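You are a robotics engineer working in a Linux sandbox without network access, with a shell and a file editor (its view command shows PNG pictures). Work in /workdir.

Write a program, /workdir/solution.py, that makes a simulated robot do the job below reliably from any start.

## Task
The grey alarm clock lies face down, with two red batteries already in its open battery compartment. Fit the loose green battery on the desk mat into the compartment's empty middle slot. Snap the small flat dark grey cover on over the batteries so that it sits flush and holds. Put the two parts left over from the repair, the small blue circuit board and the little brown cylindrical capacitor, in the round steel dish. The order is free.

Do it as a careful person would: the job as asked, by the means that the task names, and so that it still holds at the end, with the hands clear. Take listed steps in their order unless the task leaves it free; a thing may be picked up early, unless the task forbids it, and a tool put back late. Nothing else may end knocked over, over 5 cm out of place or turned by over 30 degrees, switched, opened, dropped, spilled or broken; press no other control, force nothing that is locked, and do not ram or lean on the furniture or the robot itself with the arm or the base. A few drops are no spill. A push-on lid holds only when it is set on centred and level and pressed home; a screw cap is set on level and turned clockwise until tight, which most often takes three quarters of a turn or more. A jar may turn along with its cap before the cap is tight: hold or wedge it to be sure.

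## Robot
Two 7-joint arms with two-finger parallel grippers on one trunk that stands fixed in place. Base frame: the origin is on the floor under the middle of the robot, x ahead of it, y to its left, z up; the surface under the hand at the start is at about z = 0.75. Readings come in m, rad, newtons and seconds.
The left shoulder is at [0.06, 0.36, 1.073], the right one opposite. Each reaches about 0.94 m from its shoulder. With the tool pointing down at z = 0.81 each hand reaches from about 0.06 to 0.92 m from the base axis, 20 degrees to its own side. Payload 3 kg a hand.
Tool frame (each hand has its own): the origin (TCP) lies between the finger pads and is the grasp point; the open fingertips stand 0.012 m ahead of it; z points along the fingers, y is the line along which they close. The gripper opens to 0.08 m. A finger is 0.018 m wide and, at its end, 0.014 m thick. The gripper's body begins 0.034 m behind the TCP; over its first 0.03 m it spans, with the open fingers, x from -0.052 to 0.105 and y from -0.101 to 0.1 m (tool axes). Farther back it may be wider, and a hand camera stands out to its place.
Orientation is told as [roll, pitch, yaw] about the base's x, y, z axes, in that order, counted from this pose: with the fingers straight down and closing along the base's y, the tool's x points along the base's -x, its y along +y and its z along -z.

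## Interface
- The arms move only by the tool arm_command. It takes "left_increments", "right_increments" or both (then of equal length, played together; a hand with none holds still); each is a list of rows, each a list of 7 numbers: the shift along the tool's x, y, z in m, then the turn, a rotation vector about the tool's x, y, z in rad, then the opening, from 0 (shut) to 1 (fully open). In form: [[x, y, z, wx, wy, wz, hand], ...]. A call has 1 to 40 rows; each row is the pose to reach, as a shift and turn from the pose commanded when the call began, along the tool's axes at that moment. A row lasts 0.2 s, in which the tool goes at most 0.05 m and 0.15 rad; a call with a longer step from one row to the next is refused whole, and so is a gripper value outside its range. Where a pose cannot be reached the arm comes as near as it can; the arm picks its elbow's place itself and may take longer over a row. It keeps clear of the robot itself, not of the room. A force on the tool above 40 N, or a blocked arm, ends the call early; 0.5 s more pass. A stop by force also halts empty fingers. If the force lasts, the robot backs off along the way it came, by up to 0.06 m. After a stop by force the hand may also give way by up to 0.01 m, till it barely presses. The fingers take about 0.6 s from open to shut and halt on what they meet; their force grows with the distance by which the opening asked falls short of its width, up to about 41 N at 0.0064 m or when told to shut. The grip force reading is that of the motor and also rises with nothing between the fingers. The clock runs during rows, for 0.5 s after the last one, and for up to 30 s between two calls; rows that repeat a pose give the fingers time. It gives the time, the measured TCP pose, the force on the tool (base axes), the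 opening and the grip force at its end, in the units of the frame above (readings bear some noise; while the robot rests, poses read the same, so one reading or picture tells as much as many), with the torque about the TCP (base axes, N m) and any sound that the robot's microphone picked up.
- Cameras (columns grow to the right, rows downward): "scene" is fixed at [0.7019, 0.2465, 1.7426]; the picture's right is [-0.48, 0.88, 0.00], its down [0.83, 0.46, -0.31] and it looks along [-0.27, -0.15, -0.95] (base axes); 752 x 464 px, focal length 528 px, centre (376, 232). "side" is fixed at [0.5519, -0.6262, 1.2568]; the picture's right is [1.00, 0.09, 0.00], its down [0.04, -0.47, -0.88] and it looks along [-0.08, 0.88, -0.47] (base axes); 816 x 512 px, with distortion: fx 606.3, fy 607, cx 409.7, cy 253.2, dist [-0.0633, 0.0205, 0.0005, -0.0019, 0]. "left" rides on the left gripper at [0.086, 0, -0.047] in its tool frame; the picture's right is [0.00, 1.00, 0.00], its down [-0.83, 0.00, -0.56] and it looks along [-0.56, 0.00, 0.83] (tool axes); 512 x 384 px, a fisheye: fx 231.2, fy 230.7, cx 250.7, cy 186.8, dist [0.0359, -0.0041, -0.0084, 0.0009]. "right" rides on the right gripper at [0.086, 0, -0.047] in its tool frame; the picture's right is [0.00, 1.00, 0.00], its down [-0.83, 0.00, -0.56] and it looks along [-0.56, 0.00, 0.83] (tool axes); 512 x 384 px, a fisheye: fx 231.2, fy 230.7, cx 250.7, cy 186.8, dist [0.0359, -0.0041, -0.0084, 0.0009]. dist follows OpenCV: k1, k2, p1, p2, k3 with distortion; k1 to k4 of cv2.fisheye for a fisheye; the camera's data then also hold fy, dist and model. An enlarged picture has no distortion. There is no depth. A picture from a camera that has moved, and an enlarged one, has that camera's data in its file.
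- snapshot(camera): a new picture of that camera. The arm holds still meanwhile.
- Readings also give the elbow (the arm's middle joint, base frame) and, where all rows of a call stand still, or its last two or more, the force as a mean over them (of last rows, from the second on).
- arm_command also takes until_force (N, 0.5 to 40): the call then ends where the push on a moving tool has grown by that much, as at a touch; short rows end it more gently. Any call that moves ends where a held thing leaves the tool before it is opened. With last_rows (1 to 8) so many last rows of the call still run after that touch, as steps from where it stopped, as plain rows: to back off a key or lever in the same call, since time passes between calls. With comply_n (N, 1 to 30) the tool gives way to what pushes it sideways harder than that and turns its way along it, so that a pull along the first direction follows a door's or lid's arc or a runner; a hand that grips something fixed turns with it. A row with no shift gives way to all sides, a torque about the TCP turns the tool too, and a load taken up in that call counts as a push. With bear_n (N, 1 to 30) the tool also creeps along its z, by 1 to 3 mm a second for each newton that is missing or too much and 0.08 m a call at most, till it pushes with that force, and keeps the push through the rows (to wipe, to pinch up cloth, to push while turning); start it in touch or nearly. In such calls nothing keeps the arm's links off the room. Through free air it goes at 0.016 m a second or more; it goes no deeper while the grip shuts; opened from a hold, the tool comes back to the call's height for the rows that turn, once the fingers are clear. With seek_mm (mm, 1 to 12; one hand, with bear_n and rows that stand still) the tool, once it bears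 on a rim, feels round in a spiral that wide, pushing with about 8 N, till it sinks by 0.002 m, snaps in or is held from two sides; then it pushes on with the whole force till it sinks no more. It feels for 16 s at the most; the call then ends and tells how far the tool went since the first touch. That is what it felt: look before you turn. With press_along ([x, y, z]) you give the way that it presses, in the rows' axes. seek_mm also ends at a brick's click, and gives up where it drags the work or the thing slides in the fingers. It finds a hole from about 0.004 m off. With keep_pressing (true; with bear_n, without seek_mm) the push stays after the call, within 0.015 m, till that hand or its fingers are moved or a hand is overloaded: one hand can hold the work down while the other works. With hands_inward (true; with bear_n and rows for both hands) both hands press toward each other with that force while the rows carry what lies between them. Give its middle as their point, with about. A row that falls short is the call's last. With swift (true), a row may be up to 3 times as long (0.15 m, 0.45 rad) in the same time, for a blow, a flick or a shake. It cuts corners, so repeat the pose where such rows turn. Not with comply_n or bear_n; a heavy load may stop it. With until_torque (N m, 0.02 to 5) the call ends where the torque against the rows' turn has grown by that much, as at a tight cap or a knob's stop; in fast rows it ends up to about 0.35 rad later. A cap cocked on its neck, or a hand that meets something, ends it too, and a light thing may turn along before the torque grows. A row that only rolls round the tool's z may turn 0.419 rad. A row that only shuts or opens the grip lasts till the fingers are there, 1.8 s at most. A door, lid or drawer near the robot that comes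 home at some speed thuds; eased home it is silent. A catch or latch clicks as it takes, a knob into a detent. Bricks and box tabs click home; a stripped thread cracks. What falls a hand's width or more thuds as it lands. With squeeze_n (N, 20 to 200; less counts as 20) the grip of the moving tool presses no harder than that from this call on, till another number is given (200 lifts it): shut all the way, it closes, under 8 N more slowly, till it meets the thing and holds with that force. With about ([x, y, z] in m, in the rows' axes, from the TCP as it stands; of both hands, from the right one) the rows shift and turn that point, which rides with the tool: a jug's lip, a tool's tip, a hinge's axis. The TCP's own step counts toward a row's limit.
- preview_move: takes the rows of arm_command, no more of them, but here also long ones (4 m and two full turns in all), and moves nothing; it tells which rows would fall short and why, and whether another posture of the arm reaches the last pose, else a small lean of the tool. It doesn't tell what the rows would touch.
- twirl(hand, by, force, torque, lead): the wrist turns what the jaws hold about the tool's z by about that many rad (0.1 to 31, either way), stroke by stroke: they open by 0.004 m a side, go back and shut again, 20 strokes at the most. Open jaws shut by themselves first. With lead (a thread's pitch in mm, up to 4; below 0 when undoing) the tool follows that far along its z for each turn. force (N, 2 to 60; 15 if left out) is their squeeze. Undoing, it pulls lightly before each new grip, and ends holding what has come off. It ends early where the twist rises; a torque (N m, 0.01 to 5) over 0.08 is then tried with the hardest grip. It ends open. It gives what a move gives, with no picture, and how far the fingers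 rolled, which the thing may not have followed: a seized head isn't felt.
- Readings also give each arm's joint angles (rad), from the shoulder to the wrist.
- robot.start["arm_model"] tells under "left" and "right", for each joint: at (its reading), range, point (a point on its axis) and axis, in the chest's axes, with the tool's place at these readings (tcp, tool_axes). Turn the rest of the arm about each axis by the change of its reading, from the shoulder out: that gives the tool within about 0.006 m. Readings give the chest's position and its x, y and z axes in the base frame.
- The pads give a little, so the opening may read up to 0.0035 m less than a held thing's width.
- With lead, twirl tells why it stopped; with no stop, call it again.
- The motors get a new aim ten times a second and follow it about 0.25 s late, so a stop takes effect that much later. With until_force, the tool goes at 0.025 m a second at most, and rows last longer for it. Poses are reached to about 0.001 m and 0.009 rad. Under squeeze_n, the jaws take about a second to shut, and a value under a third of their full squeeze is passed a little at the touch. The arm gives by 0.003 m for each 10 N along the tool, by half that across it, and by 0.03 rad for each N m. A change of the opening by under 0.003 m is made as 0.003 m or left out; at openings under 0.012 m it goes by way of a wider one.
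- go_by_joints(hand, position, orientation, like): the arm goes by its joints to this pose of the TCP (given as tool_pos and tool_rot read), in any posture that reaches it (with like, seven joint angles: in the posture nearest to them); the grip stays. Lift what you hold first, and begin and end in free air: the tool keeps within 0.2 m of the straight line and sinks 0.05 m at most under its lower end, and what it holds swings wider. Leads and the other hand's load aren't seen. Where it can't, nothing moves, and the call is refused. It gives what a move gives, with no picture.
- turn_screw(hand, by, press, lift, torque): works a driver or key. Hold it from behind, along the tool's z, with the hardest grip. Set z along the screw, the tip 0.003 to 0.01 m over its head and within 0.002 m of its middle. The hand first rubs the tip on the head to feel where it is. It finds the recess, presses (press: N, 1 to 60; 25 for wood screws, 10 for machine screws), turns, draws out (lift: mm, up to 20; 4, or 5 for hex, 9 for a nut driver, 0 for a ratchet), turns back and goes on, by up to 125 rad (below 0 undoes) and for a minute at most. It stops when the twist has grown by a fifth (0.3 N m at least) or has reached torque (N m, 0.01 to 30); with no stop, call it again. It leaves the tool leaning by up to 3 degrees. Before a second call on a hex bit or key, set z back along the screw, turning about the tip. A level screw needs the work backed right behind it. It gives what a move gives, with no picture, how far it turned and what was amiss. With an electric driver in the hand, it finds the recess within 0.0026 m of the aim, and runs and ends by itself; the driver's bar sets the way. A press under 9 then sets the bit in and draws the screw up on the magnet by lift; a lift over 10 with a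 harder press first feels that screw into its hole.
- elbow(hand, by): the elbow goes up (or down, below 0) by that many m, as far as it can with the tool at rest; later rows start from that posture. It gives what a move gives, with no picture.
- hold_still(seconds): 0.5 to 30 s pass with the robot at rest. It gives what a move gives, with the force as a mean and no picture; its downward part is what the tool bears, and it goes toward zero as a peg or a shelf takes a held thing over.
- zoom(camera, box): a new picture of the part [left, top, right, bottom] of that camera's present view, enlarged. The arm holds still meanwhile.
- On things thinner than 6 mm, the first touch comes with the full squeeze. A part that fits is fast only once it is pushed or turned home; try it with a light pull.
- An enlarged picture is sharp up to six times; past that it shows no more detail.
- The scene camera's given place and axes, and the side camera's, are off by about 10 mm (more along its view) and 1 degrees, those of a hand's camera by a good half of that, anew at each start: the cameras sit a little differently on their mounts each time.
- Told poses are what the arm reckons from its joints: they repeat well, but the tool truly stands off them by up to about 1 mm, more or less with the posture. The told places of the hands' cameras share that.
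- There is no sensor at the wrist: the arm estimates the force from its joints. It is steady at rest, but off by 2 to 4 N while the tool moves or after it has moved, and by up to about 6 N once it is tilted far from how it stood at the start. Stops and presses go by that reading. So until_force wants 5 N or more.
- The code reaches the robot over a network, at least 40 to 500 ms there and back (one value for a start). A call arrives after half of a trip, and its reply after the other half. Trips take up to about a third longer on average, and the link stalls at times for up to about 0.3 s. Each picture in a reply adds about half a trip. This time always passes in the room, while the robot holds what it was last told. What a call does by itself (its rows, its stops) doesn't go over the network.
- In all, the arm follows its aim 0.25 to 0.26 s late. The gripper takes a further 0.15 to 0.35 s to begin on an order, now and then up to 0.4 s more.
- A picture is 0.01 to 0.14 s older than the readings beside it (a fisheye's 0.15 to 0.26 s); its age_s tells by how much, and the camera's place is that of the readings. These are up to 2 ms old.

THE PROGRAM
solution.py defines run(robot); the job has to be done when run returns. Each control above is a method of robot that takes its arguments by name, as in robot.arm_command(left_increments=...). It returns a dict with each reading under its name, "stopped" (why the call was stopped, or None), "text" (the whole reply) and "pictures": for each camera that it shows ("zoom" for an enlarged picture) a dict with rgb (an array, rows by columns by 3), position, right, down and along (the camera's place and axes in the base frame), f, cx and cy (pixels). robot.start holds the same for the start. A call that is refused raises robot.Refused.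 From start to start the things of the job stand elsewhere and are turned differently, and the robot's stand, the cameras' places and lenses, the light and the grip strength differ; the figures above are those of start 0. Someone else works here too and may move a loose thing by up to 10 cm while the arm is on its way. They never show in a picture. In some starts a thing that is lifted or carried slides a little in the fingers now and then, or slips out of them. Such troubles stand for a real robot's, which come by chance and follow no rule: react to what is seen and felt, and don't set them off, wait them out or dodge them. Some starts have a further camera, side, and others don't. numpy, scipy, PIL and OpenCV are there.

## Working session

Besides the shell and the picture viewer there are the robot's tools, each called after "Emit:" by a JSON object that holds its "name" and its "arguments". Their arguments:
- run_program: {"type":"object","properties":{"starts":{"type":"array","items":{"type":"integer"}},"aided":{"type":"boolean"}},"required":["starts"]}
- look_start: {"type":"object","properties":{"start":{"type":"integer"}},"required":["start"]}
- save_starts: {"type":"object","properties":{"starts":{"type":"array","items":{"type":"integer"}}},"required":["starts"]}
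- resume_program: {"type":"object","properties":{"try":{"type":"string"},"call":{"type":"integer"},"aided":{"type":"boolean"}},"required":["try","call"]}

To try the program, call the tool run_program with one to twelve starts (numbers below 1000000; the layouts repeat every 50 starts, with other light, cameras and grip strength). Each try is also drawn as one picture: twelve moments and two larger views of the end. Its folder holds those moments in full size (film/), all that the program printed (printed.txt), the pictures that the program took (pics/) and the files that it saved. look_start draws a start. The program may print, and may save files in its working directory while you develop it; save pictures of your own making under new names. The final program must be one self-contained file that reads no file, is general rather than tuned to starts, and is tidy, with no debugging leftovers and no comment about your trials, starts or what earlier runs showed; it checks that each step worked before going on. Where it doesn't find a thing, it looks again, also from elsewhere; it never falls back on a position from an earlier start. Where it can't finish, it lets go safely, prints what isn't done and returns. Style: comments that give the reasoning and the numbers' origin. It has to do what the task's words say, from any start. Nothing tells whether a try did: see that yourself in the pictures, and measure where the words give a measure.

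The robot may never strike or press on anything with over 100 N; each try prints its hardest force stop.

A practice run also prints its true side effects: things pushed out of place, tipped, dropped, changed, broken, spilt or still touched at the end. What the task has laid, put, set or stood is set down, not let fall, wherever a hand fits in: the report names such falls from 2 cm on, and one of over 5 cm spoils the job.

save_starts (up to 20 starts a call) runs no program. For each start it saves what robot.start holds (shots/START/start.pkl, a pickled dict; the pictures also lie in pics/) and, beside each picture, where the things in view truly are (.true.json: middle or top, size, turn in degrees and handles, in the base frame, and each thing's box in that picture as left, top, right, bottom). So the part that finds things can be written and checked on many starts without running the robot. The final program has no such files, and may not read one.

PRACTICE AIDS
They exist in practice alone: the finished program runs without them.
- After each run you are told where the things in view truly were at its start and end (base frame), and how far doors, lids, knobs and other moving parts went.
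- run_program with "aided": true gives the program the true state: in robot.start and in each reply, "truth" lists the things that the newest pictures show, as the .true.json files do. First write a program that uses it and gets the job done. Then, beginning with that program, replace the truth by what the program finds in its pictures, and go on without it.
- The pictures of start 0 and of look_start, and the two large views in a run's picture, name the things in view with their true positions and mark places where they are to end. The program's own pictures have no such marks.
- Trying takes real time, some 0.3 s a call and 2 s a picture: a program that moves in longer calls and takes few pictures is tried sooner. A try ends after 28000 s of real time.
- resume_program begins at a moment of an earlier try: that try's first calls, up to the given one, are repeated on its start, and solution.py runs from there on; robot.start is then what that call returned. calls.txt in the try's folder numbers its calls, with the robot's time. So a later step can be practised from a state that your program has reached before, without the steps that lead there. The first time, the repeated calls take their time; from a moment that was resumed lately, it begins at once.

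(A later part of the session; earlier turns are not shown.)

```bash
cd /workdir; cat src/core.py
```

```text
from collections import namedtuple
from itertools import combinations, product

import cv2
import numpy as np
from scipy.optimize import least_squares
from scipy.spatial.transform import Rotation

rad = np.radians
UP = np.array([0.0, 0.0, 1.0])

# The robot (metres), from its data sheet and the joints in its arm model.
TIP = 0.012                # the fingertips stand this far ahead of the TCP
WRIST = 0.207              # and the wrist this far behind it
WRIST_REACH = 0.76         # from the shoulder, a little short of the stretched arm
TURN = rad(150)            # the wrist's range to either side, less a margin
STIFFNESS = 2200           # N/m with which the arm bears down when sent below a surface
FULL_OPENING = 0.08
SHOULDER = {"left": np.array([0.06, 0.36, 1.073]), "right": np.array([0.06, -0.36, 1.073])}
PARK = {"left": (0.45, 0.48, 1.05), "right": (0.36, -0.48, 1.08)}

# Heights: the mat lies 3 mm thick on the desk; nothing on it is taller than 43 mm, the jug beside it 133 mm.
MAT_Z = 0.753
CARRY_Z = MAT_Z + 0.051 + TIP    # low, so that what slips out has not far to fall
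TRAVEL_Z = MAT_Z + 0.112         # the gripper's body, 34 mm above the TCP, clears the jug


def heading(angle):
    """Level unit vector at this angle from the base's x."""
    return np.array([np.cos(angle), np.sin(angle), 0.0])


def level_axes(yaw):
    """Rows: along the heading yaw, and a quarter turn anticlockwise from it."""
    return np.array([heading(yaw), heading(yaw + np.pi / 2)])


def wrap(angle, about=0.0, period=2 * np.pi):
    """The angle that is equal modulo period and lies nearest to about."""
    return about + (angle - about + period / 2) % period - period / 2


def at_height(point, z):
    return np.array([point[0], point[1], z])


def tool_axes(yaw, pitch=0.0, roll=0.0):
    """The tool's axes as columns; with all angles zero the fingers point straight down."""
    return Rotation.from_euler("xyz", [roll, pitch, yaw]).as_matrix() @ np.diag([-1.0, 1.0, -1.0])


class View:
    """An enlarged (hence undistorted) picture with the pose of its camera."""

    def __init__(self, rgb, position, axes, f, centre):
        self.rgb, self.position, self.axes, self.f, self.centre = rgb, position, axes, f, centre

    @classmethod
    def of(cls, picture):
        axes = np.stack([picture[k] for k in ("right", "down", "along")], axis=1)
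        return cls(picture["rgb"], np.array(picture["position"]), Rotation.from_matrix(axes).as_matrix(),
                   picture["f"], np.array([picture["cx"], picture["cy"]]))

    def corrected(self, error):
        """The same picture, its camera shifted by error[:3] and turned by error[3:] in its own axes."""
        turn = Rotation.from_rotvec(error[3:]).as_matrix()
        return View(self.rgb, self.position + self.axes @ error[:3], self.axes @ turn, self.f, self.centre)

    def project(self, points):
        local = (points - self.position) @ self.axes
        return self.centre + self.f * local[..., :2] / np.maximum(local[..., 2:], 1e-6)

    def on_plane(self, pixels, z):
        """Where the rays of these pixels meet the level plane at height z."""
        flat = (np.asarray(pixels, float) - self.centre) / self.f
        rays = flat @ self.axes[:, :2].T + self.axes[:, 2]
        return self.position + rays * (z - self.position[2]) / rays[..., 2:]


class Plan:
    """A view redrawn to scale as from straight above, true for what lies at the centre's height.

    Columns run along the heading yaw and rows a quarter turn anticlockwise from it, so that angles
    in the plan are angles in the base frame less yaw.
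    """

    def __init__(self, view, centre, reach, scale, yaw=0.0):
        self.centre, self.scale, self.yaw = np.array(centre, float), scale, yaw
        size = 2 * round(reach / scale) + 1
        self.middle = (size - 1) / 2
        grid = np.stack(np.meshgrid(np.arange(size), np.arange(size)), axis=-1)
        source = view.project(self.point(grid)).astype(np.float32)
        self.seen = ((source > 1) & (source < np.array(view.rgb.shape[1::-1]) - 2)).all(axis=-1)
        self.rgb = cv2.remap(view.rgb, source[..., 0], source[..., 1], cv2.INTER_LINEAR)

    def point(self, pixels):
        offset = (np.asarray(pixels, float) - self.middle) * self.scale
        return self.centre + offset @ level_axes(self.yaw)


def white_balance(rgb):
    """Gains that take out a camera's colour cast, from the white lines on the dark mat."""
    ground = cv2.medianBlur(rgb, 15)
    lines = (rgb.mean(axis=2) > 1.8 * ground.mean(axis=2) + 10) & (rgb.max(axis=2) < 245) & (ground.max(axis=2) < 100)
    if lines.sum() < 500:
        return np.ones(3)
    return np.array([0.97, 1.0, 1.06]) / np.median(rgb[lines] / np.maximum(rgb[lines][:, 1:2], 1), axis=0)


def mat_matches(views, centre):
    """For each two views that share enough of the mat's print: their numbers, and its pixels in both."""
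    sift, found = cv2.SIFT_create(1200), []
    for view in views:
        plan = Plan(view, centre, 0.11, 0.0004)
        # Coloured parts are left out: they stand above the mat, and the board is flat enough to pass for it.
        grey = cv2.blur(colours(plan.rgb)["grey"].astype(np.float32), (9, 9)) > 0.5
        inside = cv2.erode((plan.seen & grey).astype(np.uint8), np.ones((21, 21)))
        keys, marks = sift.detectAndCompute(cv2.cvtColor(plan.rgb, cv2.COLOR_RGB2GRAY), inside)
        found.append((plan.point(np.reshape([k.pt for k in keys], (-1, 2))), marks))
    for (i, (spots, marks)), (j, (other_spots, other_marks)) in combinations(enumerate(found), 2):
        if min(len(spots), len(other_spots)) < 12:
            continue
        near = np.linalg.norm(spots[:, None] - other_spots, axis=2) < 0.04
        best = cv2.BFMatcher().knnMatch(marks, other_marks, 2, near.astype(np.uint8))
        good = [m[0] for m in best if len(m) == 2 and m[0].distance < 0.7 * m[1].distance]
        if len(good) < 12:
            continue
        a, b = spots[[m.queryIdx for m in good]], other_spots[[m.trainIdx for m in good]]
        flat = np.flatnonzero(cv2.findHomography(a[:, :2], b[:, :2], cv2.RANSAC, 0.0004)[1])
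        if len(flat) >= 12:
            flat = flat[::1 + len(flat) // 60]
            yield i, j, views[i].project(a[flat]), views[j].project(b[flat])


def mount_error(views, centre):
    """How a hand camera truly sits, from views of one patch of the mat; None if they do not agree.

    The told pose is off by several millimetres, more than the slot allows. The mat's print is flat,
    so with the right correction every feature of it falls on the same spot from every view.
    """
    pairs = list(mat_matches(views, centre))
    if len(pairs) < 2 * len(views) - 3:
        return None
    # Unknowns, each in units of its expected size: the mount (6 mm, 0.6 degrees), the mat's height
    # (2 mm), and for each view what the arm's own reckoning is off by (0.3 mm, 1 mrad).
    unit = np.r_[[0.006] * 3, [0.01] * 3, 0.002, ([3e-4] * 3 + [1e-3] * 3) * len(views)]

    def gaps(unknowns):
        x = np.pad(unknowns, (0, len(unit) - len(unknowns))) * unit
        true = [v.corrected(x[:6]).corrected(e) for v, e in zip(views, x[7:].reshape(-1, 6))]
        return np.concatenate([true[j].project(true[i].on_plane(a, MAT_Z + x[6])) - b for i, j, a, b in pairs]).ravel()

    def misfit(unknowns, damping):
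        pixels = gaps(unknowns)    # features are good to half a pixel; damping disarms wrong matches
        return np.r_[pixels / 0.5 / (1 + pixels ** 2) ** damping, unknowns]

    rough = least_squares(misfit, np.zeros(7), args=(0.25,)).x
    fine = least_squares(misfit, np.pad(rough, (0, len(unit) - 7)), args=(0.5,), max_nfev=40).x
    print('   fit', len(pairs), np.round(np.percentile(np.abs(gaps(fine)), [50, 75, 90]), 2), np.round((rough * unit[:7]) * 1000, 1), np.round((fine * unit)[:7] * 1000, 1), np.abs(fine[7:]).max().round(1))  #dbg
    return (fine * unit)[:6] if np.percentile(np.abs(gaps(fine)), 75) < 0.6 else None


class Setback(Exception):
    """A step did not go as it should; it may be tried again."""


class Hand:
    """One arm: moves given as poses in the base frame, and looks with its camera."""

    def __init__(self, robot, side):
        self.robot, self.side, self.reply = robot, side, robot.start
        self.pose = np.zeros(6)    # as commanded: position, yaw (not wrapped), pitch, roll
        self.pose = self.measured()
        self.opening = self.width
        self.lens = robot.start["pictures"][side]
        camera = View.of(self.lens)
        self.mount = self.axes.T @ (camera.position - self.pos), self.axes.T @ camera.axes
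        self.error, self.gains = np.zeros(6), None    # the camera's true mount and its white balance
        self.sounds = ""           # what the microphone has picked up during this hand's moves

    pos = property(lambda self: self.pose[:3].copy())
    yaw = property(lambda self: self.pose[3])
    axes = property(lambda self: tool_axes(*self.pose[3:]))
    width = property(lambda self: self.reply[self.side + "_width"])
    force = property(lambda self: np.array(self.reply[self.side + "_ft_force"]))
    tip_z = property(lambda self: self.measured()[2] - TIP)

    def measured(self):
        roll, pitch, yaw = self.reply[self.side + "_tool_rot"]
        return np.r_[self.reply[self.side + "_tool_pos"], wrap(yaw, self.yaw), pitch, roll]

    def bearing(self, point):
        offset = point - SHOULDER[self.side]
        return np.arctan2(offset[1], offset[0])

    def easy_yaw(self, point):
        """The middle of the wrist's range, which spans 164 degrees to either side of it."""
        return self.bearing(point) + rad(-45 if self.side == "left" else 45)

    def follow(self, goal, opening=None, step=0.04, hold=0, **options):
        """Go straight from the commanded pose to goal; False if a force or a slip ended the move."""
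        if opening is not None:
            self.opening = opening
        way = goal - self.pose
        count = int(max(1, np.ceil(np.linalg.norm(way[:3]) / step), np.ceil(np.abs(way[3:]).sum() / 0.14)))
        poses = [self.pose + way * min(1, k / count) for k in range(1, count + hold + 1)]
        for first in range(0, len(poses), 20):    # 20 rows turn by under half a turn
            part, axes = poses[first:first + 20], self.axes
            rows = [np.r_[axes.T @ (p[:3] - self.pos),
                          Rotation.from_matrix(axes.T @ tool_axes(*p[3:])).as_rotvec(),
                          min(1.0, self.opening / FULL_OPENING)].tolist() for p in part]
            self.reply = self.robot.arm_command(**{self.side + "_increments": rows}, **options)
            self.pose = part[-1]
            self.sounds += str(self.reply.get("heard", ""))
            if self.reply["stopped"]:
                self.pose = self.measured()
                return False
        return True

    def move(self, pos, yaw=None, pitch=0.0, roll=0.0, **options):
        """A move through free air. It starts from the measured pose, so errors do not add up."""
        goal = np.r_[pos, self.yaw if yaw is None else yaw, pitch, roll]
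        self.pose = self.measured()
        if not self.follow(goal, **options):
            raise Setback(self.reply["stopped"])

    def settle(self, pos, yaw, pitch=0.0, roll=0.0, **options):
        """A move ends up to 1 mm off; going there a second time takes that out."""
        self.move(pos, yaw, pitch, roll, **options)
        self.move(pos, yaw, pitch, roll)
        if np.linalg.norm(self.measured()[:3] - pos) > 0.003:
            raise Setback("a place is out of the arm's reach")

    def rise(self, z, **options):
        """Straight up till the TCP is at z, unless it is higher already."""
        pose = self.measured()
        if pose[2] < z - 0.002:
            self.move(at_height(pose, z), *pose[3:], **options)

    def set_opening(self, opening):
        self.follow(self.pose, opening, hold=4)

    def touch(self, z, beyond=0.007):
        """Go down till the tool bears on something, which is expected with the TCP at z.

        Rows of 2 mm keep the push under about 10 N. A stop well above z may be the drift of the force
        reading, so it counts only when it comes again at the same height.
        """
        goal, earlier = np.r_[at_height(self.pos, z - beyond), self.pose[3:]], np.inf
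        while not self.follow(goal, step=0.002, until_force=5):
            if self.pos[2] < z + 0.002 or earlier - self.pos[2] < 0.001:
                break
            earlier = self.pos[2]
        return self.measured()[2]

    def picture(self, point, radius):
        """An enlarged picture of all within radius of the point."""
        pose = self.measured()
        axes = tool_axes(*pose[3:])
        camera = View(None, pose[:3] + axes @ self.mount[0], axes @ self.mount[1], 0, 0).corrected(self.error)
        local = (point - camera.position) @ camera.axes
        off_axis = np.hypot(*local[:2])
        middle = (np.array([self.lens["cx"], self.lens["cy"]])
                  + self.lens["f"] * np.arctan2(off_axis, local[2]) * local[:2] / max(off_axis, 1e-9))
        half = self.lens["f"] * np.arctan2(radius, np.linalg.norm(local))
        middle = np.clip(middle, half + 1, np.array(self.lens["rgb"].shape[1::-1]) - half - 1)
        reply = self.robot.zoom(camera=self.side, box=np.r_[middle - half, middle + half].tolist())
        view = View.of(reply["pictures"]["zoom"]).corrected(self.error)
        if self.gains is None:
            self.gains = white_balance(view.rgb)
        view.rgb = np.clip(np.rint(view.rgb * self.gains), 0, 255).astype(np.uint8)
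        return view

    def look(self, point, distance, radius, yaw, pitch=rad(16)):
        """Bring the camera over the point, as near to this yaw as the arm allows, and take a picture.

        The point lies 18 degrees off the lens's axis, on the side away from the fingers, which leaves
        them out of the picture; a pitch of 16 degrees then looks straight down on it.
        """
        sight = self.mount[0] + distance * self.mount[1] @ [0, -np.sin(rad(18)), np.cos(rad(18))]

        def strain(turn):
            wrist = point - tool_axes(turn, pitch) @ (sight + WRIST * UP)
            return max(0.0, np.linalg.norm(wrist - SHOULDER[self.side]) - WRIST_REACH), abs(turn - yaw)

        easy = self.easy_yaw(point)
        yaw = min([np.clip(yaw, easy - TURN, easy + TURN), *np.linspace(easy - TURN, easy + TURN, 31)], key=strain)
        pos = point - tool_axes(yaw, pitch) @ sight
        self.rise(min(pos[2], TRAVEL_Z))
        self.move(pos, yaw, pitch, hold=1)
        return self.picture(point, radius)

    def calibration_views(self, spot):
        # Half a turn in all shows the sideways error; other tilts and distances show the rest.
        stations = ((-90, 16, 0.15, (0.02, 0)), (-45, -12, 0.17, (0, 0)), (0, 16, 0.15, (-0.02, 0.02)),
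                    (0, 30, 0.27, (0, 0)), (45, -12, 0.17, (0, 0)), (90, 16, 0.15, (0, -0.02)))
        middle = (2 * self.bearing(spot) + self.easy_yaw(spot)) / 3
        return [self.look(spot + [*shift, 0], distance, 0.085, middle + rad(turn), rad(pitch))
                for turn, pitch, distance, shift in stations]
```

```bash
cd /workdir; cat src/see.py
```

```text
# The things, as measured in close-up pictures and by touch (metres).
RIM_Z = MAT_Z + 0.039          # the clock's back, round the compartment
DISH_Z = MAT_Z + 0.042         # the dish's rim
DISH_FLOOR_Z = MAT_Z + 0.014
DISH_RADIUS = 0.074
OPENING_SIZE = (0.052, 0.0348)
COVER_SIZE = (0.057, 0.040)
BOARD_SIZE = (0.0425, 0.032)
CAPACITOR_SIZE = (0.025, 0.012)    # without its wires
BATTERY_SIZE = (0.0445, 0.0105)
SLEEVE = 0.0345                # a battery's coloured part; the gold band and the nub follow it
SLEEVE_OFFSET = 0.0046         # from the middle of that part to the middle of the battery

Thing = namedtuple("Thing", "pos yaw score")
Patch = namedtuple("Patch", "pos yaw length width fill")


def colours(rgb):
    """Masks by the ratios of the channels, which shade and exposure leave alone.

    The mat has red/green 0.85 to 1.05 and blue/green 1.0 to 1.25; each limit lies between that and
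    the palest look of the thing it is for.
    """
    r, g, b = np.moveaxis(cv2.GaussianBlur(rgb.astype(np.float32), (0, 0), 0.8) + 3, -1, 0)
    return {"green": (g > 1.3 * r) & (g > 1.1 * b),
            "blue": (b > 1.7 * r) & (b > 1.36 * g),
            "brown": (r > 1.15 * g) & (r > 1.17 * b) & (r < 2.4 * g) & (b < 1.15 * g),
            "red": (r > 1.5 * g) & (r > 1.5 * b) & (r > 40),
            "deep red": (r > 2.4 * g) & (r > 2 * b),
            "gold": (r > 1.12 * b) & (g > 1.1 * b) & (r < 1.4 * g) & (r > 0.92 * g),
            "grey": (np.abs(np.log(r / g)) < 0.2) & (b > 0.85 * g) & (b < 1.4 * g)}


def disc(size, scale):
    return cv2.getStructuringElement(cv2.MORPH_ELLIPSE, (2 * round(size / scale / 2) + 1,) * 2)


def patches(plan, mask, gap):
    """Rectangles round a mask's parts, with specks removed and glints or print up to gap bridged."""
    mask = cv2.morphologyEx((mask & plan.seen).astype(np.uint8), cv2.MORPH_OPEN, disc(0.0011, plan.scale))
    joined = cv2.morphologyEx(mask, cv2.MORPH_CLOSE, disc(gap, plan.scale))
    for contour in cv2.findContours(joined, cv2.RETR_EXTERNAL, cv2.CHAIN_APPROX_SIMPLE)[0]:
        middle, sides, angle = cv2.minAreaRect(contour)
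        if min(sides) > 1:
            yield Patch(plan.point(middle), plan.yaw + rad(angle + 90 * (sides[1] > sides[0])),
                        (max(sides) + 1) * plan.scale, (min(sides) + 1) * plan.scale,
                        cv2.contourArea(contour) / np.prod(sides))


def cut_out(view, pos, yaw, along, across):
    """The picture within these ranges (metres from pos, along the heading yaw and across it)."""
    plan = Plan(view, pos, np.abs([along, across]).max(), 0.0004, yaw)
    (left, right), (top, bottom) = np.round(plan.middle + np.sort([along, across]) / plan.scale).astype(int)
    return plan.rgb[top:bottom + 1, left:right + 1]


def gold_heading(view, patch):
    """The heading of a battery's plus end and how much of the band there is gold."""
    ends = [patch.yaw, patch.yaw + np.pi]
    band = (patch.length / 2 + 0.002, patch.length / 2 + 0.006)
    gold = [colours(cut_out(view, patch.pos, end, band, (-0.003, 0.003)))["gold"].mean() for end in ends]
    return ends[int(np.argmax(gold))], max(gold)


def likeness(size, true_size):
    """1 for the true size, less otherwise. What lies up on the clock looks up to a third larger."""
    return float(np.exp(-abs(np.log(size / true_size)))) if 0.85 < size / true_size < 1.42 else 0.0


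def nearer(view, pos, zoom):
    """Where a thing is that looks larger than life by this factor in a plan at the height of pos.

    Sizes are measured to about 3 %, so a little more than life says nothing.
    """
    return view.position + (np.array(pos) - view.position) / (zoom if zoom > 1.05 else 1.0)


def find_battery(view, centre, reach, scale):
    plan = Plan(view, centre + BATTERY_SIZE[1] / 2 * UP, reach, scale)
    for patch in patches(plan, colours(plan.rgb)["green"], 0.004):
        if likeness(patch.length, SLEEVE) and 0.17 < patch.width / patch.length < 0.42:
            yaw, gold = gold_heading(view, patch)
            if gold > 0.25:
                pos = nearer(view, patch.pos, patch.length / SLEEVE) + SLEEVE_OFFSET * heading(yaw)
                yield Thing(pos, yaw, likeness(patch.length, SLEEVE))


def find_board(view, centre, reach, scale):
    plan = Plan(view, at_height(centre, MAT_Z + 0.002), reach, scale)
    for patch in patches(plan, colours(plan.rgb)["blue"], 0.004):
        score = likeness(patch.length, BOARD_SIZE[0]) * likeness(patch.width, BOARD_SIZE[1])
        if score and patch.fill > 0.6:
            yield Thing(nearer(view, patch.pos, patch.length / BOARD_SIZE[0]), patch.yaw, score)


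def find_capacitor(view, centre, reach, scale):
    length, width = CAPACITOR_SIZE
    plan = Plan(view, at_height(centre, MAT_Z + width / 2), reach, scale)
    for patch in patches(plan, colours(plan.rgb)["brown"], 0.008):
        if not (likeness(patch.length, length) and 0.14 < patch.width / patch.length < 0.8):
            continue
        # Its white stripe may hide the brown on one side, which is then the brighter side.
        edge = patch.width / 2
        sides = [np.median(cut_out(view, patch.pos, patch.yaw + turn, (-0.01, 0.01), (edge, edge + 0.002)))
                 for turn in (0, np.pi)]
        hidden = max(0.0, width - patch.width) * np.sign(sides[0] - sides[1])
        pos = patch.pos + hidden / 2 * heading(patch.yaw + np.pi / 2)
        body = cut_out(view, pos, patch.yaw, (-0.01, 0.01), (-0.0045, 0.0045))
        brown = colours(body)["brown"]
        if brown.mean() < 0.2:
            continue
        filled = (brown | (body.min(axis=2) > 1.8 * np.median(body[brown][:, 1]))).mean()
        # It lies on the mat or on steel, unlike the brown of the desk or the fringe of a red lead.
        around = colours(cut_out(view, pos, patch.yaw, (-0.025, 0.025), (-0.018, 0.018)))
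        score = likeness(patch.length, length) * filled * min(1.0, around["grey"].mean() / 0.8)
        if filled > 0.75 and score > 0.5 and around["deep red"].mean() < 0.04:
            yield Thing(nearer(view, pos, patch.length / length), patch.yaw, score)


def slopes(plan, blur, limit):
    """Change of the log brightness per blur width, squashed to under 1 so that white lines count no more than rims."""
    shade = cv2.GaussianBlur(np.log(plan.rgb.mean(axis=2, dtype=np.float32) + 8), (0, 0), blur / plan.scale)
    inside = cv2.erode(plan.seen.astype(np.uint8), disc(6 * blur, plan.scale))
    steps = np.array(np.gradient(shade)[::-1]) * (blur / plan.scale)
    return steps / (np.hypot(*steps) + limit) * inside


def find_dish(view, centre, reach, scale):
    """Spun steel: its edges run round the middle at the rim, its glints straight out from it on the floor."""
    scale = max(scale, 0.001)
    x, y = np.meshgrid(*[np.arange(-0.08, 0.0801, scale)] * 2)
    radius, doubled = np.hypot(x, y), 2 * np.arctan2(y, x)

    def roundness(z, inner, outer, limit):
        plan = Plan(view, at_height(centre, z), reach + DISH_RADIUS, scale)
        dx, dy = slopes(plan, 0.0015, limit)
        band = (inner < radius) & (radius < outer)
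        return plan, (cv2.filter2D(dx * dx - dy * dy, -1, band * np.cos(doubled) / band.sum())
                      + cv2.filter2D(2 * dx * dy, -1, band * np.sin(doubled) / band.sum()))

    plan, rim = roundness(DISH_Z, DISH_RADIUS - 0.002, DISH_RADIUS + 0.002, 0.02)
    floor = -roundness(DISH_FLOOR_Z, 0.008, 0.045, 0.005)[1]
    _, best, _, place = cv2.minMaxLoc(np.sqrt(np.maximum(rim, 0) * np.maximum(floor, 0)))
    print('   dishscore', round(best, 2), np.round(plan.point(place) - centre, 4)[:2]) if reach < 0.05 else 0  #dbg
    if best > 0.3:    # the dish rates 0.4 to 0.55, other things 0.22 at most
        yield Thing(plan.point(place), 0.0, best)


def best_rectangle(view, centre, size, reach, scale, yaws, rate):
    """The pose within reach of centre at which a rectangle of this size rates best.

    rate gets, for every place, the mean brightening outwards over each of the four sides and the
    mean unevenness inside.
    """
    best = Thing(centre, 0.0, -np.inf)
    length, width = np.array(size) / scale
    for yaw in yaws:
        plan = Plan(view, centre, reach + size[0] / 2 + 0.003, scale, yaw)
        along, across = slopes(plan, max(1.2 * scale, 0.0003), 0.03)
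        ends, flanks = cv2.blur(along, (1, int(0.9 * width) | 1)), cv2.blur(across, (int(0.9 * length) | 1, 1))
        rough = cv2.blur(np.hypot(along, across), (int(0.8 * length) | 1, int(0.8 * width) | 1))
        span = 2 * round(reach / scale) + 1

        def shifted(image, x, y):
            return cv2.getRectSubPix(image.astype(np.float32), (span, span), (plan.middle + x, plan.middle + y))

        sides = np.array([shifted(ends, length / 2, 0), -shifted(ends, -length / 2, 0),
                          shifted(flanks, 0, width / 2), -shifted(flanks, 0, -width / 2)])
        _, score, _, place = cv2.minMaxLoc(rate(sides, shifted(rough, 0, 0)))
        if score > best.score:
            best = Thing(plan.point(np.array(place) + plan.middle - (span - 1) / 2), yaw, score)
    return best


def cover_drawing(along, across, blur):
    """The cover's lines at these places, those across it positive and those along it negative."""
    def line(off, on, length):
        return np.exp(-0.5 * (off / blur) ** 2) * (np.abs(on) < length / 2)

    length, width = COVER_SIZE
    outline = line(np.abs(along) - length / 2, across, width) - line(np.abs(across) - width / 2, along, length)
    tab = line(along - 0.022, across, 0.010) - line(np.abs(across) - 0.005, along - 0.025, 0.006)
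    ribs = sum(line(along + 0.0085 + 0.003 * k, across, 0.016) for k in range(5))
    return outline + tab + 0.4 * ribs


def find_cover(view, centre, reach, scale):
    """By its lines, for on the clock it is grey on grey; its heading is that of the end with the tab."""
    scale = max(scale, 0.0003)

    def best(spot, reach, blur, yaws, zooms):
        step = max(1, int(0.8 * blur / scale))
        plan = Plan(view, spot, reach + 0.036 * max(zooms), scale)
        dx, dy = slopes(plan, scale, 0.01)
        dark_grey = colours(plan.rgb)["grey"] & (plan.rgb.max(axis=2) < 235) & plan.seen
        # Doubling an edge's angle makes both sides of a line count alike.
        cos, sin, foreign = (cv2.GaussianBlur(part.astype(np.float32), (0, 0), 0.8 * blur / scale)[::step, ::step]
                             for part in (dx * dx - dy * dy, 2 * dx * dy, ~dark_grey))
        clutter = cos ** 2 + sin ** 2 + 0.1 * foreign + 1e-4
        half = round(0.036 * max(zooms) / scale / step)
        grid = np.array(np.meshgrid(*[np.arange(-half, half + 1) * scale * step] * 2), np.float32)
        for yaw, zoom in product(yaws, zooms):
            along, across = np.tensordot(level_axes(yaw)[:, :2] / zoom, grid, 1)
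            inside = (np.abs(along) < COVER_SIZE[0] / 2 + blur) & (np.abs(across) < COVER_SIZE[1] / 2 + blur)
            drawing = cover_drawing(along, across, blur) * inside
            match, total = (cv2.matchTemplate(image.astype(np.float32), kernel.astype(np.float32), cv2.TM_CCORR)
                            for image, kernel in ((cos * np.cos(2 * yaw) + sin * np.sin(2 * yaw), drawing),
                                                  (clutter, inside)))
            _, score, _, place = cv2.minMaxLoc(match / np.sqrt(total) / np.linalg.norm(drawing))
            yield score, tuple(plan.point((np.array(place) + half) * step)), yaw, zoom

    # It may lie anywhere from the mat up to the clock's back, where it looks larger.
    most = (view.position[2] - MAT_Z) / (view.position[2] - RIM_Z)
    _, spot, yaw, zoom = max(best(at_height(centre, MAT_Z + 0.003), reach, 0.0015, rad(np.arange(0, 360, 6)),
                                  np.linspace(1, most, 1 + round((most - 1) / 0.06))))
    _, spot, yaw, zoom = max(best(spot, 0.004, max(scale, 0.0006), yaw + rad([-4, -2, 0, 2, 4, 177, 180, 183]),
                                  zoom + np.linspace(-0.045, 0.045, 7)))
    score, spot, yaw, zoom = max(best(spot, 0.002, max(scale, 0.0004), yaw + rad(np.linspace(-1.5, 1.5, 7)),
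                                      zoom + np.linspace(-0.008, 0.008, 3)))
    if score > (0.5 if scale > 0.0005 else 0.6):    # it rates 0.65 to 0.85, the open compartment 0.4 at most
        yield Thing(nearer(view, spot, zoom), yaw, score)


def find_compartment(view, centre, reach, scale):
    """The opening round two red batteries; its heading is from their gold ends to the middle spring."""
    plan = Plan(view, at_height(centre, RIM_Z - 0.006), reach, scale)
    reds = [patch for patch in patches(plan, colours(plan.rgb)["red"], 0.0035)
            if 0.8 < patch.length / SLEEVE < 1.2 and 0.005 < patch.width < 0.014]
    for one, other in combinations(reds, 2):
        turn = wrap(other.yaw - one.yaw, period=np.pi)
        between = other.pos - one.pos
        if abs(turn) < rad(12) and abs(np.linalg.norm(between) - 0.023) < 0.005 \
                and abs(between @ heading(one.yaw)) < 0.005:
            yaw = max((gold_heading(view, red) for red in (one, other)), key=lambda end: end[1])[0]
            yaw = wrap(one.yaw + turn / 2, yaw + np.pi, np.pi)
            middle = at_height((one.pos + other.pos) / 2 - 0.004 * heading(yaw), RIM_Z)
            # The red ones lie loosely, so the exact pose comes from the rim, which is lighter than the well.
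            yield best_rectangle(view, middle, OPENING_SIZE, 0.003, scale, yaw + rad(np.arange(-7, 7.1, 0.5)),
                                 lambda sides, rough: sides.mean(axis=0))
```

```bash
cd /workdir; sed -n 1,420p src/job.py
```

```text
# For each thing: its finder, the camera's distance and the picture's radius for a close look, the height
# at which it is seen, and for those that are lifted their length, width and height and the squeeze (N).
Kind = namedtuple("Kind", "name find distance radius z size squeeze", defaults=(None, 0))
CAPACITOR = Kind("capacitor", find_capacitor, 0.19, 0.06, MAT_Z, (*CAPACITOR_SIZE, 0.012), 20)
BOARD = Kind("circuit board", find_board, 0.19, 0.06, MAT_Z, (*BOARD_SIZE, 0.004), 20)
BATTERY = Kind("battery", find_battery, 0.19, 0.06, MAT_Z, (*BATTERY_SIZE, 0.0105), 40)
COVER = Kind("cover", find_cover, 0.19, 0.07, MAT_Z, (*COVER_SIZE, 0.004), 30)
DISH = Kind("dish", find_dish, 0.25, 0.115, MAT_Z)
COMPARTMENT = Kind("battery compartment", find_compartment, 0.13, 0.045, RIM_Z)

# Wide views from above these points take in all of the desk that the hand works on.
STATIONS = {"left": ((0.58, 0.42), (0.58, 0.17), (0.50, -0.10)), "right": ((0.50, -0.13), (0.64, -0.08))}

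Grasp = namedtuple("Grasp", "pos yaw opening plain")


def apart(one, other):
    return np.linalg.norm((one - other)[:2])


def footprint(thing, length, width):
    """Points all over a thing's outline on the desk."""
    grid = np.meshgrid(np.linspace(-length / 2, length / 2, 25), np.linspace(-width / 2, width / 2, 13))
    return thing.pos + np.stack(grid, axis=-1).reshape(-1, 2) @ level_axes(thing.yaw)


def grasps(kind, thing, shift):
    """Ways to take a thing, best first: plainly across it at shift from its middle, else shifted or turned."""
    length, width, _ = kind.size
    body = footprint(thing, length, width)
    ways = [(0, shift)] + [(turn, length * k) for turn in (0, 20, -20, 35, -35) for k in (0, 0.25, -0.25)]
    if kind is not CAPACITOR:    # its wires rule out a grasp from end to end or on the very end
        ways[4:4] = [(90, 0), (0, 0.38 * length), (0, -0.38 * length)]
    for slack, (turn, offset) in product((0.006, 0.003), ways):
        pos, yaw = thing.pos + offset * heading(thing.yaw), thing.yaw + rad(turn)
        along, across = level_axes(yaw) @ (body - pos).T
        across = across[np.abs(along) < 0.011]    # what lies between the fingers, which are 18 mm wide
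        yield Grasp(pos + (across.max() + across.min()) / 2 * level_axes(yaw)[1], yaw,
                    np.ptp(across) + slack, (turn, offset) == (0, shift))


def room(grasp, obstacles):
    """How far the open fingers stay from obstacles, given as points and the fingers' thickness at their height."""
    gaps = [0.1]
    for points, thickness in obstacles:
        along, across = np.abs(level_axes(grasp.yaw) @ (points - grasp.pos).T)
        gaps.append(np.maximum(along - 0.0095, across - grasp.opening / 2 - thickness).min())
    return min(gaps)


class Desk:
    """What both hands have learnt about the desk."""

    def __init__(self):
        self.seen = {}          # for each kind of thing, where it was last seen or let go
        self.vacated = {}       # and the pose of the hand that first lifted it, where there is now room
        self.open_mat = None    # a patch of mat that is good for measuring a camera's mount


class Worker(Hand):
    """A hand that finds things, picks them up and sets them down."""

    def __init__(self, robot, side, desk):
        super().__init__(robot, side)
        self.desk, self.ready = desk, False
        self.overview, self.view = [], None    # the latest wide views, and the latest close one
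        self.load = None                       # the kind of thing in the fingers
        self.taken = None                      # the pose at which it was taken, and the opening that it kept

    def park(self):
        if apart(self.pos, PARK[self.side]) > 0.01:
            self.rise(TRAVEL_Z)
            self.move(np.array(PARK[self.side]), 0.0)

    def survey(self, shift=0.0, yaw=0.0):
        spots = [np.array([x + shift, y - shift, MAT_Z]) for x, y in STATIONS[self.side]]
        self.overview = [(self.look(spot, 0.38, 0.21, yaw), spot) for spot in spots]

    def sightings(self, kind, views):
        """The three best matches in wide views; close looks decide between them."""
        found = [thing for view, spot in views for thing in kind.find(view, spot, 0.25, 0.0008)]
        return sorted(found, key=lambda thing: -thing.score)[:3]

    def prepare(self):
        """Survey the desk, then measure the camera's mount over the open mat where the loose parts lie."""
        self.survey()
        spots = [spot for _, spot in self.overview]
        parts = [thing.pos for kind in (BATTERY, BOARD, CAPACITOR)
                 for thing in self.sightings(kind, self.overview)[:1] if thing.score > 0.85]
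        if self.desk.open_mat is not None:
            spots.insert(0, self.desk.open_mat)
        elif parts:
            spots.insert(0, at_height(np.mean(parts, axis=0), MAT_Z))
        for spot in spots:
            error = mount_error(self.calibration_views(spot), spot)
            if error is not None:
                self.error, self.ready, self.desk.open_mat = error, True, spot
                self.overview = [(view.corrected(self.error), spot) for view, spot in self.overview]
                print('   mount', self.side, error.tolist())  #dbg
                return
        raise Setback("the camera's mount could not be measured")

    def leads(self, kind):
        """Where to look for a thing: where it was and round there, then all over the desk from three sides."""
        if kind in self.desk.seen:
            yield self.desk.seen[kind]
            spot = at_height(self.desk.seen[kind].pos, MAT_Z)
            yield from self.sightings(kind, [(self.look(spot, 0.30, 0.19, self.yaw), spot)])
        else:
            yield from self.sightings(kind, self.overview)
        for shift, yaw in ((0.0, 0.0), (0.07, rad(-80)), (-0.07, rad(80))):
            self.survey(shift, yaw)
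            yield from self.sightings(kind, self.overview)

    def spot(self, kind, near, reach):
        """The best match in the latest close view within reach of this point, or None."""
        found = kind.find(self.view, at_height(near, kind.z), reach, 0.0002)
        return max(found, key=lambda thing: thing.score, default=None)

    def close_look(self, kind, lead):
        """The thing near this lead, seen from straight above so that its height does not matter, or None."""
        for _ in range(3):
            point = at_height(lead.pos, kind.z)
            yaw = wrap(lead.yaw, np.clip(self.yaw, *(self.easy_yaw(point) + rad([-60, 60]))), np.pi)
            self.view = self.look(point, kind.distance, kind.radius, yaw)
            lead = self.spot(kind, point, 0.06)
            if lead is None or apart(lead.pos, point) < 0.012:
                return lead
        return None

    def locate(self, kind):
        for lead in self.leads(kind):
            thing = self.close_look(kind, lead)
            if thing:
                self.desk.seen[kind] = thing
                return thing
        raise Setback(f"the {kind.name} is nowhere to be seen")

    def glance(self, kind, thing, radius):
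        """A last look from where the hand has arrived, since things may get moved while it is on its way."""
        self.view = self.picture(thing.pos, radius)
        now = self.spot(kind, thing.pos, 0.04)
        print('   glance', kind.name, now and (np.round((now.pos - thing.pos) * 1000, 1), round(np.degrees(wrap(now.yaw - thing.yaw)), 1), round(now.score, 2)))  #dbg
        if kind is DISH: return thing  #dbg
        if now is None or apart(now.pos, thing.pos) > 0.006:
            raise Setback(f"the {kind.name} is no longer where it was")
        return now

    def obstacles(self, kind, thing):
        """The other loose parts near the thing just located, and the dish's rim, where the fingers are thicker."""
        found = []
        if kind is not COVER:
            view, spot = self.picture(thing.pos, 0.10), at_height(thing.pos, MAT_Z)
            for other in {CAPACITOR, BOARD, BATTERY} - {kind}:
                for part in other.find(view, spot, 0.10, 0.0004):
                    found.append((footprint(part, *other.size[:2]), 0.015))
        if DISH in self.desk.seen:
            rim = DISH_RADIUS * np.array([heading(angle) for angle in np.linspace(0, 2 * np.pi, 200)])
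            found.append((self.desk.seen[DISH].pos + rim, 0.0275))
        return found

    def pick(self, kind, thing, shift=0.0, yaw_near=None):
        """Lift the thing just located; True if it lay on the mat and could be taken plainly."""
        obstacles = self.obstacles(kind, thing)
        floor = thing.pos[2] - kind.size[2] / 2
        floor = next((level for level in (MAT_Z, RIM_Z) if abs(floor - level) < 0.007), floor)
        ways = [way for way in grasps(kind, thing, shift) if room(way, obstacles) > -0.002]
        ways.sort(key=lambda way: -min(room(way, obstacles), 0.002))
        for attempt in range(5):
            if not ways or attempt == 4:
                raise Setback(f"the fingers find no room round the {kind.name}")
            grasp = ways.pop(0)
            print('   grasp', kind.name, np.round(grasp.pos, 4), 'turn', round(np.degrees(grasp.yaw - thing.yaw)), 'open', round(grasp.opening, 4), grasp.plain, 'room', round(room(grasp, obstacles), 4), 'floor', round(floor, 4))  #dbg
            yaw = wrap(grasp.yaw, self.easy_yaw(grasp.pos) if yaw_near is None else yaw_near, np.pi)
            self.rise(TRAVEL_Z)
            self.move(at_height(grasp.pos, TRAVEL_Z), yaw, opening=grasp.opening, hold=2)
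            self.settle(at_height(grasp.pos, max(CARRY_Z, floor + 0.03 + TIP)), yaw)
            self.glance(kind, thing, 0.04)
            height = self.touch(floor + TIP, 0.006)
            print('   touch', round(height - TIP, 4))  #dbg
            if height < floor + TIP + 0.004:
                break
            # Something unseen is in the way: go on with the grasps that are most unlike this one.
            ways.sort(key=lambda way: abs(wrap(way.yaw - grasp.yaw, period=np.pi)) < rad(10))
        # The fingertips grip just clear of what they felt, or, if they felt nothing, at the thing's underside.
        self.move(at_height(grasp.pos, (height if height > floor + TIP - 0.003 else floor + TIP) + 0.0003))
        self.follow(self.pose, 0.0, squeeze_n=kind.squeeze)
        if self.width < kind.size[1] - 0.004:    # the pads give, so the reading may be 3.5 mm short
            self.set_opening(grasp.opening)
            raise Setback(f"the fingers missed the {kind.name}")
        self.load, self.taken, self.sounds = kind, np.r_[self.measured(), self.width], ""
        self.desk.vacated.setdefault(kind, self.taken)
        self.rise(max(CARRY_Z, self.taken[2] + 0.012), step=0.02)
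        return grasp.plain and floor == MAT_Z

    def holding(self):
        return self.load is not None and self.width > self.taken[6] - 0.004

    def carry(self, point, yaw):
        """Take the load level to above the point; it goes up first if it is low."""
        self.rise(CARRY_Z, step=0.02)
        self.settle(at_height(point, max(CARRY_Z, self.pos[2])), yaw, step=0.03)

    def unload(self):
        self.desk.seen[self.load], self.load = Thing(self.pos, self.yaw, 1.0), None

    def release(self, gap=0.006):
        """Open just enough to come clear, and go up."""
        if not self.holding():
            raise Setback(f"the {self.load.name} slipped out")
        self.unload()
        self.set_opening(max(self.width + gap, 0.0125))
        self.rise(self.pos[2] + 0.025, step=0.008)

    def set_down(self, pose):
        """Set the load down where a hand in this pose has taken something from."""
        self.carry(pose[:3], wrap(pose[3], self.easy_yaw(pose[:3]), np.pi))
        self.touch(pose[2])
        self.release()

    def let_go(self):
        """After a setback: what is still held goes back where it was taken from."""
        try:
            if self.holding():
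                self.set_down(self.taken)
        except Setback:
            if self.holding():
                self.touch(MAT_Z + TIP)
                self.release()
        if self.load:
            self.unload()
        self.rise(TRAVEL_Z)


def in_dish(thing, dish):
    return apart(thing.pos, dish.pos) < 0.055    # its floor is 115 mm across


def put_in_dish(hand, kind, offset):
    """Set a part down on the dish's floor, offset from the middle so that both lie side by side."""
    dish = hand.locate(DISH)
    part = hand.locate(kind)
    if in_dish(part, dish):
        return
    hand.pick(kind, part, yaw_near=hand.easy_yaw(part.pos) - rad(60))
    # The gripper's long side and its camera are turned away from the jug beyond the mat's end.
    yaw = max(rad(-90), hand.easy_yaw(dish.pos) - TURN)
    spread = np.sign(offset) * np.clip(0.035 - hand.width / 2, 0, abs(offset))
    hand.carry(dish.pos + spread * heading(yaw + np.pi / 2), yaw)
    hand.glance(DISH, dish._replace(pos=at_height(dish.pos, DISH_FLOOR_Z)), 0.1)
    # A part that has slid in the fingers hangs lower and touches sooner; the rim would be 28 mm sooner.
    early = hand.touch(DISH_FLOOR_Z + TIP) - (DISH_FLOOR_Z + TIP)
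    print('   dish floor', round(early, 4))  #dbg
    if not -0.004 < early < 0.016:
        raise Setback("the dish's floor is not where it was seen")
    hand.release()
    if not in_dish(hand.locate(kind), hand.locate(DISH)):
        raise Setback(f"the {kind.name} is not in the dish")


def along(slot, distance, z):
    """A point on the middle slot's axis, this far from its middle toward the spring."""
    return at_height(slot.pos + distance * heading(slot.yaw), z)


def approach_slot(hand, yaw):
    """Carry the load to just short of the compartment, which the camera then sees past it; its pose now."""
    slot = hand.desk.seen[COMPARTMENT]
    hand.carry(slot.pos + 0.062 * heading(yaw), yaw)
    slot = hand.desk.seen[COMPARTMENT] = hand.glance(COMPARTMENT, slot, 0.042)
    return slot


def take_battery(hand):
    """Lift the battery near its plus end; how far ahead along the tool's x its minus end then is."""
    for _ in range(3):
        battery = hand.locate(BATTERY)
        easy = hand.easy_yaw(battery.pos)
        way = 1 if abs(wrap(battery.yaw - easy)) < TURN else -1    # -1: the hand is turned half round
        if hand.pick(BATTERY, battery, 0.011, wrap(battery.yaw + np.pi * (way < 0), easy)):
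            return way * ((hand.taken[:3] - battery.pos) @ heading(battery.yaw) + BATTERY_SIZE[0] / 2)
        hand.set_down(hand.desk.vacated.get(BOARD, np.r_[hand.desk.open_mat + TIP * UP, 0]))
    raise Setback("the battery could not be taken the right way")


def lay_battery(hand):
    """Lay the battery into the slot, minus end down against the spring, plus end on the contact block."""
    reach = take_battery(hand)
    minus_end = np.array([reach, 0, TIP + 0.0003 - BATTERY_SIZE[1] / 2])
    slot = hand.desk.seen[COMPARTMENT]
    yaw = wrap(slot.yaw + np.pi * (reach > 0), hand.easy_yaw(slot.pos))
    slot = approach_slot(hand, yaw)
    # The fingers are too thick for the well. Tilted, they stay over its rim while the minus end dips in.
    yaw, pitch = wrap(slot.yaw, yaw, np.pi), -np.sign(reach) * rad(PITCH)
    pos = along(slot, 0.015, RIM_Z - DIP) - tool_axes(yaw, pitch) @ minus_end
    hand.carry(pos, yaw)
    hand.settle(pos + 0.015 * UP, yaw, pitch)
    hand.follow(np.r_[pos, yaw, pitch, 0], step=0.002, until_force=6)
    short = hand.measured()[2] - pos[2]
    print('   lay short', round(short, 4))  #dbg
    if short > 0.010:
        raise Setback("the battery did not go into the slot")
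    pos += (short + 0.0007) * (short > 0.0007) * UP + 0.007 * heading(slot.yaw)    # the spring's tip is at 21 mm
    hand.follow(np.r_[pos, yaw, pitch, 0], step=0.002, until_force=6)
    hand.release(gap=0.004)

PITCH, DIP = 23, 0.004

def battery_in_slot(hand):
    """The compartment, and whether the green battery lies along its middle with the plus end at the block."""
    slot = hand.locate(COMPARTMENT)
    for battery in find_battery(hand.view, at_height(slot.pos, RIM_Z - 0.01), 0.05, 0.0002):
        hand.desk.seen[BATTERY] = battery
        offset = level_axes(slot.yaw) @ (battery.pos - slot.pos)
        skew = wrap(battery.yaw - slot.yaw - np.pi)
        print('   battery', np.round(offset * 1000, 1), round(np.degrees(skew), 1))  #dbg
        if -0.009 < offset[0] < 0.004 and abs(offset[1]) < 0.004 and abs(skew) < rad(14):
            return slot, True
    return slot, False


def pinch(hand, slot, push):
    """Squeeze the battery against its spring so that the plus end drops off the block."""
    yaw = wrap(slot.yaw - np.pi / 2, hand.easy_yaw(slot.pos))

    def stance(width, roll, z=RIM_Z - push / STIFFNESS):
        return np.r_[along(slot, 0.037, z) - tool_axes(yaw, 0, roll) @ [0, width / 2, TIP], yaw, 0, roll]

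    above = stance(0.0695, -0.04, RIM_Z + 0.012)
    hand.move(above[:3] + 0.015 * UP, *above[3:], opening=0.0695)
    hand.settle(above[:3], *above[3:])
    hand.follow(stance(0.0695, -0.04), step=0.003, hold=1)
    for width, roll in ((0.066, -0.04), (0.0625, -0.04), (0.059, -0.04), (0.0555, -0.04), (0.0555, 0), (0.061, 0)):
        hand.follow(stance(width, roll), width, hold=3)
    hand.follow(stance(0.061, 0, RIM_Z + 0.02), step=0.008)


def feel(hand, point, yaw):
    """Bring the shut fingertips down on something expected at this point; the height at which they meet it."""
    hand.move(point + (0.03 + TIP) * UP, yaw, opening=0.0, hold=3)
    hand.settle(point + (0.012 + TIP) * UP, yaw)
    return hand.touch(point[2] + TIP) - TIP


def bear(hand, point, push):
    """Bear down with the fingertips on what they have met at this point, with about this force."""
    return hand.follow(np.r_[point + (TIP - push / STIFFNESS) * UP, hand.yaw, 0, 0], step=0.002, hold=1)


def press_battery(hand, slot):
    """Press on the plus end; True if the fingers get down to the top of a seated battery, 3 mm below the rim."""
    point = along(slot, -0.009, RIM_Z - 0.003)
    height = feel(hand, point, wrap(slot.yaw - np.pi / 2, hand.easy_yaw(slot.pos)))
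    if height < RIM_Z + 0.002:
        bear(hand, point, 10)
    print('   press', round(height, 4), round(hand.tip_z, 4), hand.force)  #dbg
    seated = hand.tip_z < RIM_Z - 0.0012
    hand.rise(RIM_Z + 0.02 + TIP, step=0.008)
    return seated


def fit_battery(hand):
    slot, laid = battery_in_slot(hand)
    if not laid:
        lay_battery(hand)
        slot, laid = battery_in_slot(hand)
    for push in (11, 11, 13, 16, 20):
        if not laid:
            raise Setback("the battery does not lie in the slot")
        pinch(hand, slot, push)
        slot, laid = battery_in_slot(hand)
        if laid and press_battery(hand, slot):
            slot, laid = battery_in_slot(hand)
            if laid:
                return
    raise Setback("the battery would not go down")


def cover_in_place(cover, slot):
    offset = level_axes(slot.yaw) @ (cover.pos - slot.pos)
    print('   cover', np.round(offset * 1000, 1), round(np.degrees(wrap(cover.yaw - slot.yaw)), 1), round(cover.pos[2], 4), round(cover.score, 2))  #dbg
    return np.abs(offset).max() < 0.0025 and abs(wrap(cover.yaw - slot.yaw)) < rad(4)


def lay_cover(hand, cover):
    """Set the cover on the compartment, its tab at the notch by the springs."""
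    hand.pick(COVER, cover)
    turn = hand.taken[3] - cover.yaw
    grip = level_axes(cover.yaw) @ (hand.taken[:3] - cover.pos)
    grip -= heading(turn + np.pi / 2)[:2] * (heading(turn + np.pi / 2)[:2] @ grip)    # the jaws centre it sideways
    slot = hand.desk.seen[COMPARTMENT]
    yaw = wrap(slot.yaw + turn, hand.easy_yaw(slot.pos))
    slot = approach_slot(hand, yaw)
    hand.carry(slot.pos + grip @ level_axes(slot.yaw), wrap(slot.yaw + turn, yaw))
    height = hand.touch(RIM_Z + 0.0015 + TIP)
    print('   cover touch', round(height - TIP, 4))  #dbg
    hand.release()


def press_cover(hand, slot):
    """Press on the cover's middle, harder by steps, till it snaps; True if it has and lies flush."""
    yaw = wrap(slot.yaw - np.pi / 2, hand.easy_yaw(slot.pos))
    before = feel(hand, along(slot, 0, RIM_Z + 0.003), yaw)
    for push in range(8, 48, 3):
        if "snap" in hand.sounds or not bear(hand, along(slot, 0, before), push):
            break
    print('   snap', hand.sounds, push, hand.force, round(before, 4), round(hand.tip_z, 4))  #dbg
    hand.rise(RIM_Z + 0.008 + TIP, step=0.005)
    after = hand.touch(RIM_Z + 0.002 + TIP) - TIP
    print('   after', round(after, 4))  #dbg
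    hand.rise(CARRY_Z, step=0.008)
    return ("snap" in hand.sounds or before - after > 0.0008) and after < RIM_Z + 0.004


def fit_cover(hand):
    cover = hand.locate(COVER)
    if not cover_in_place(cover, hand.desk.seen[COMPARTMENT]):
        lay_cover(hand, cover)
```

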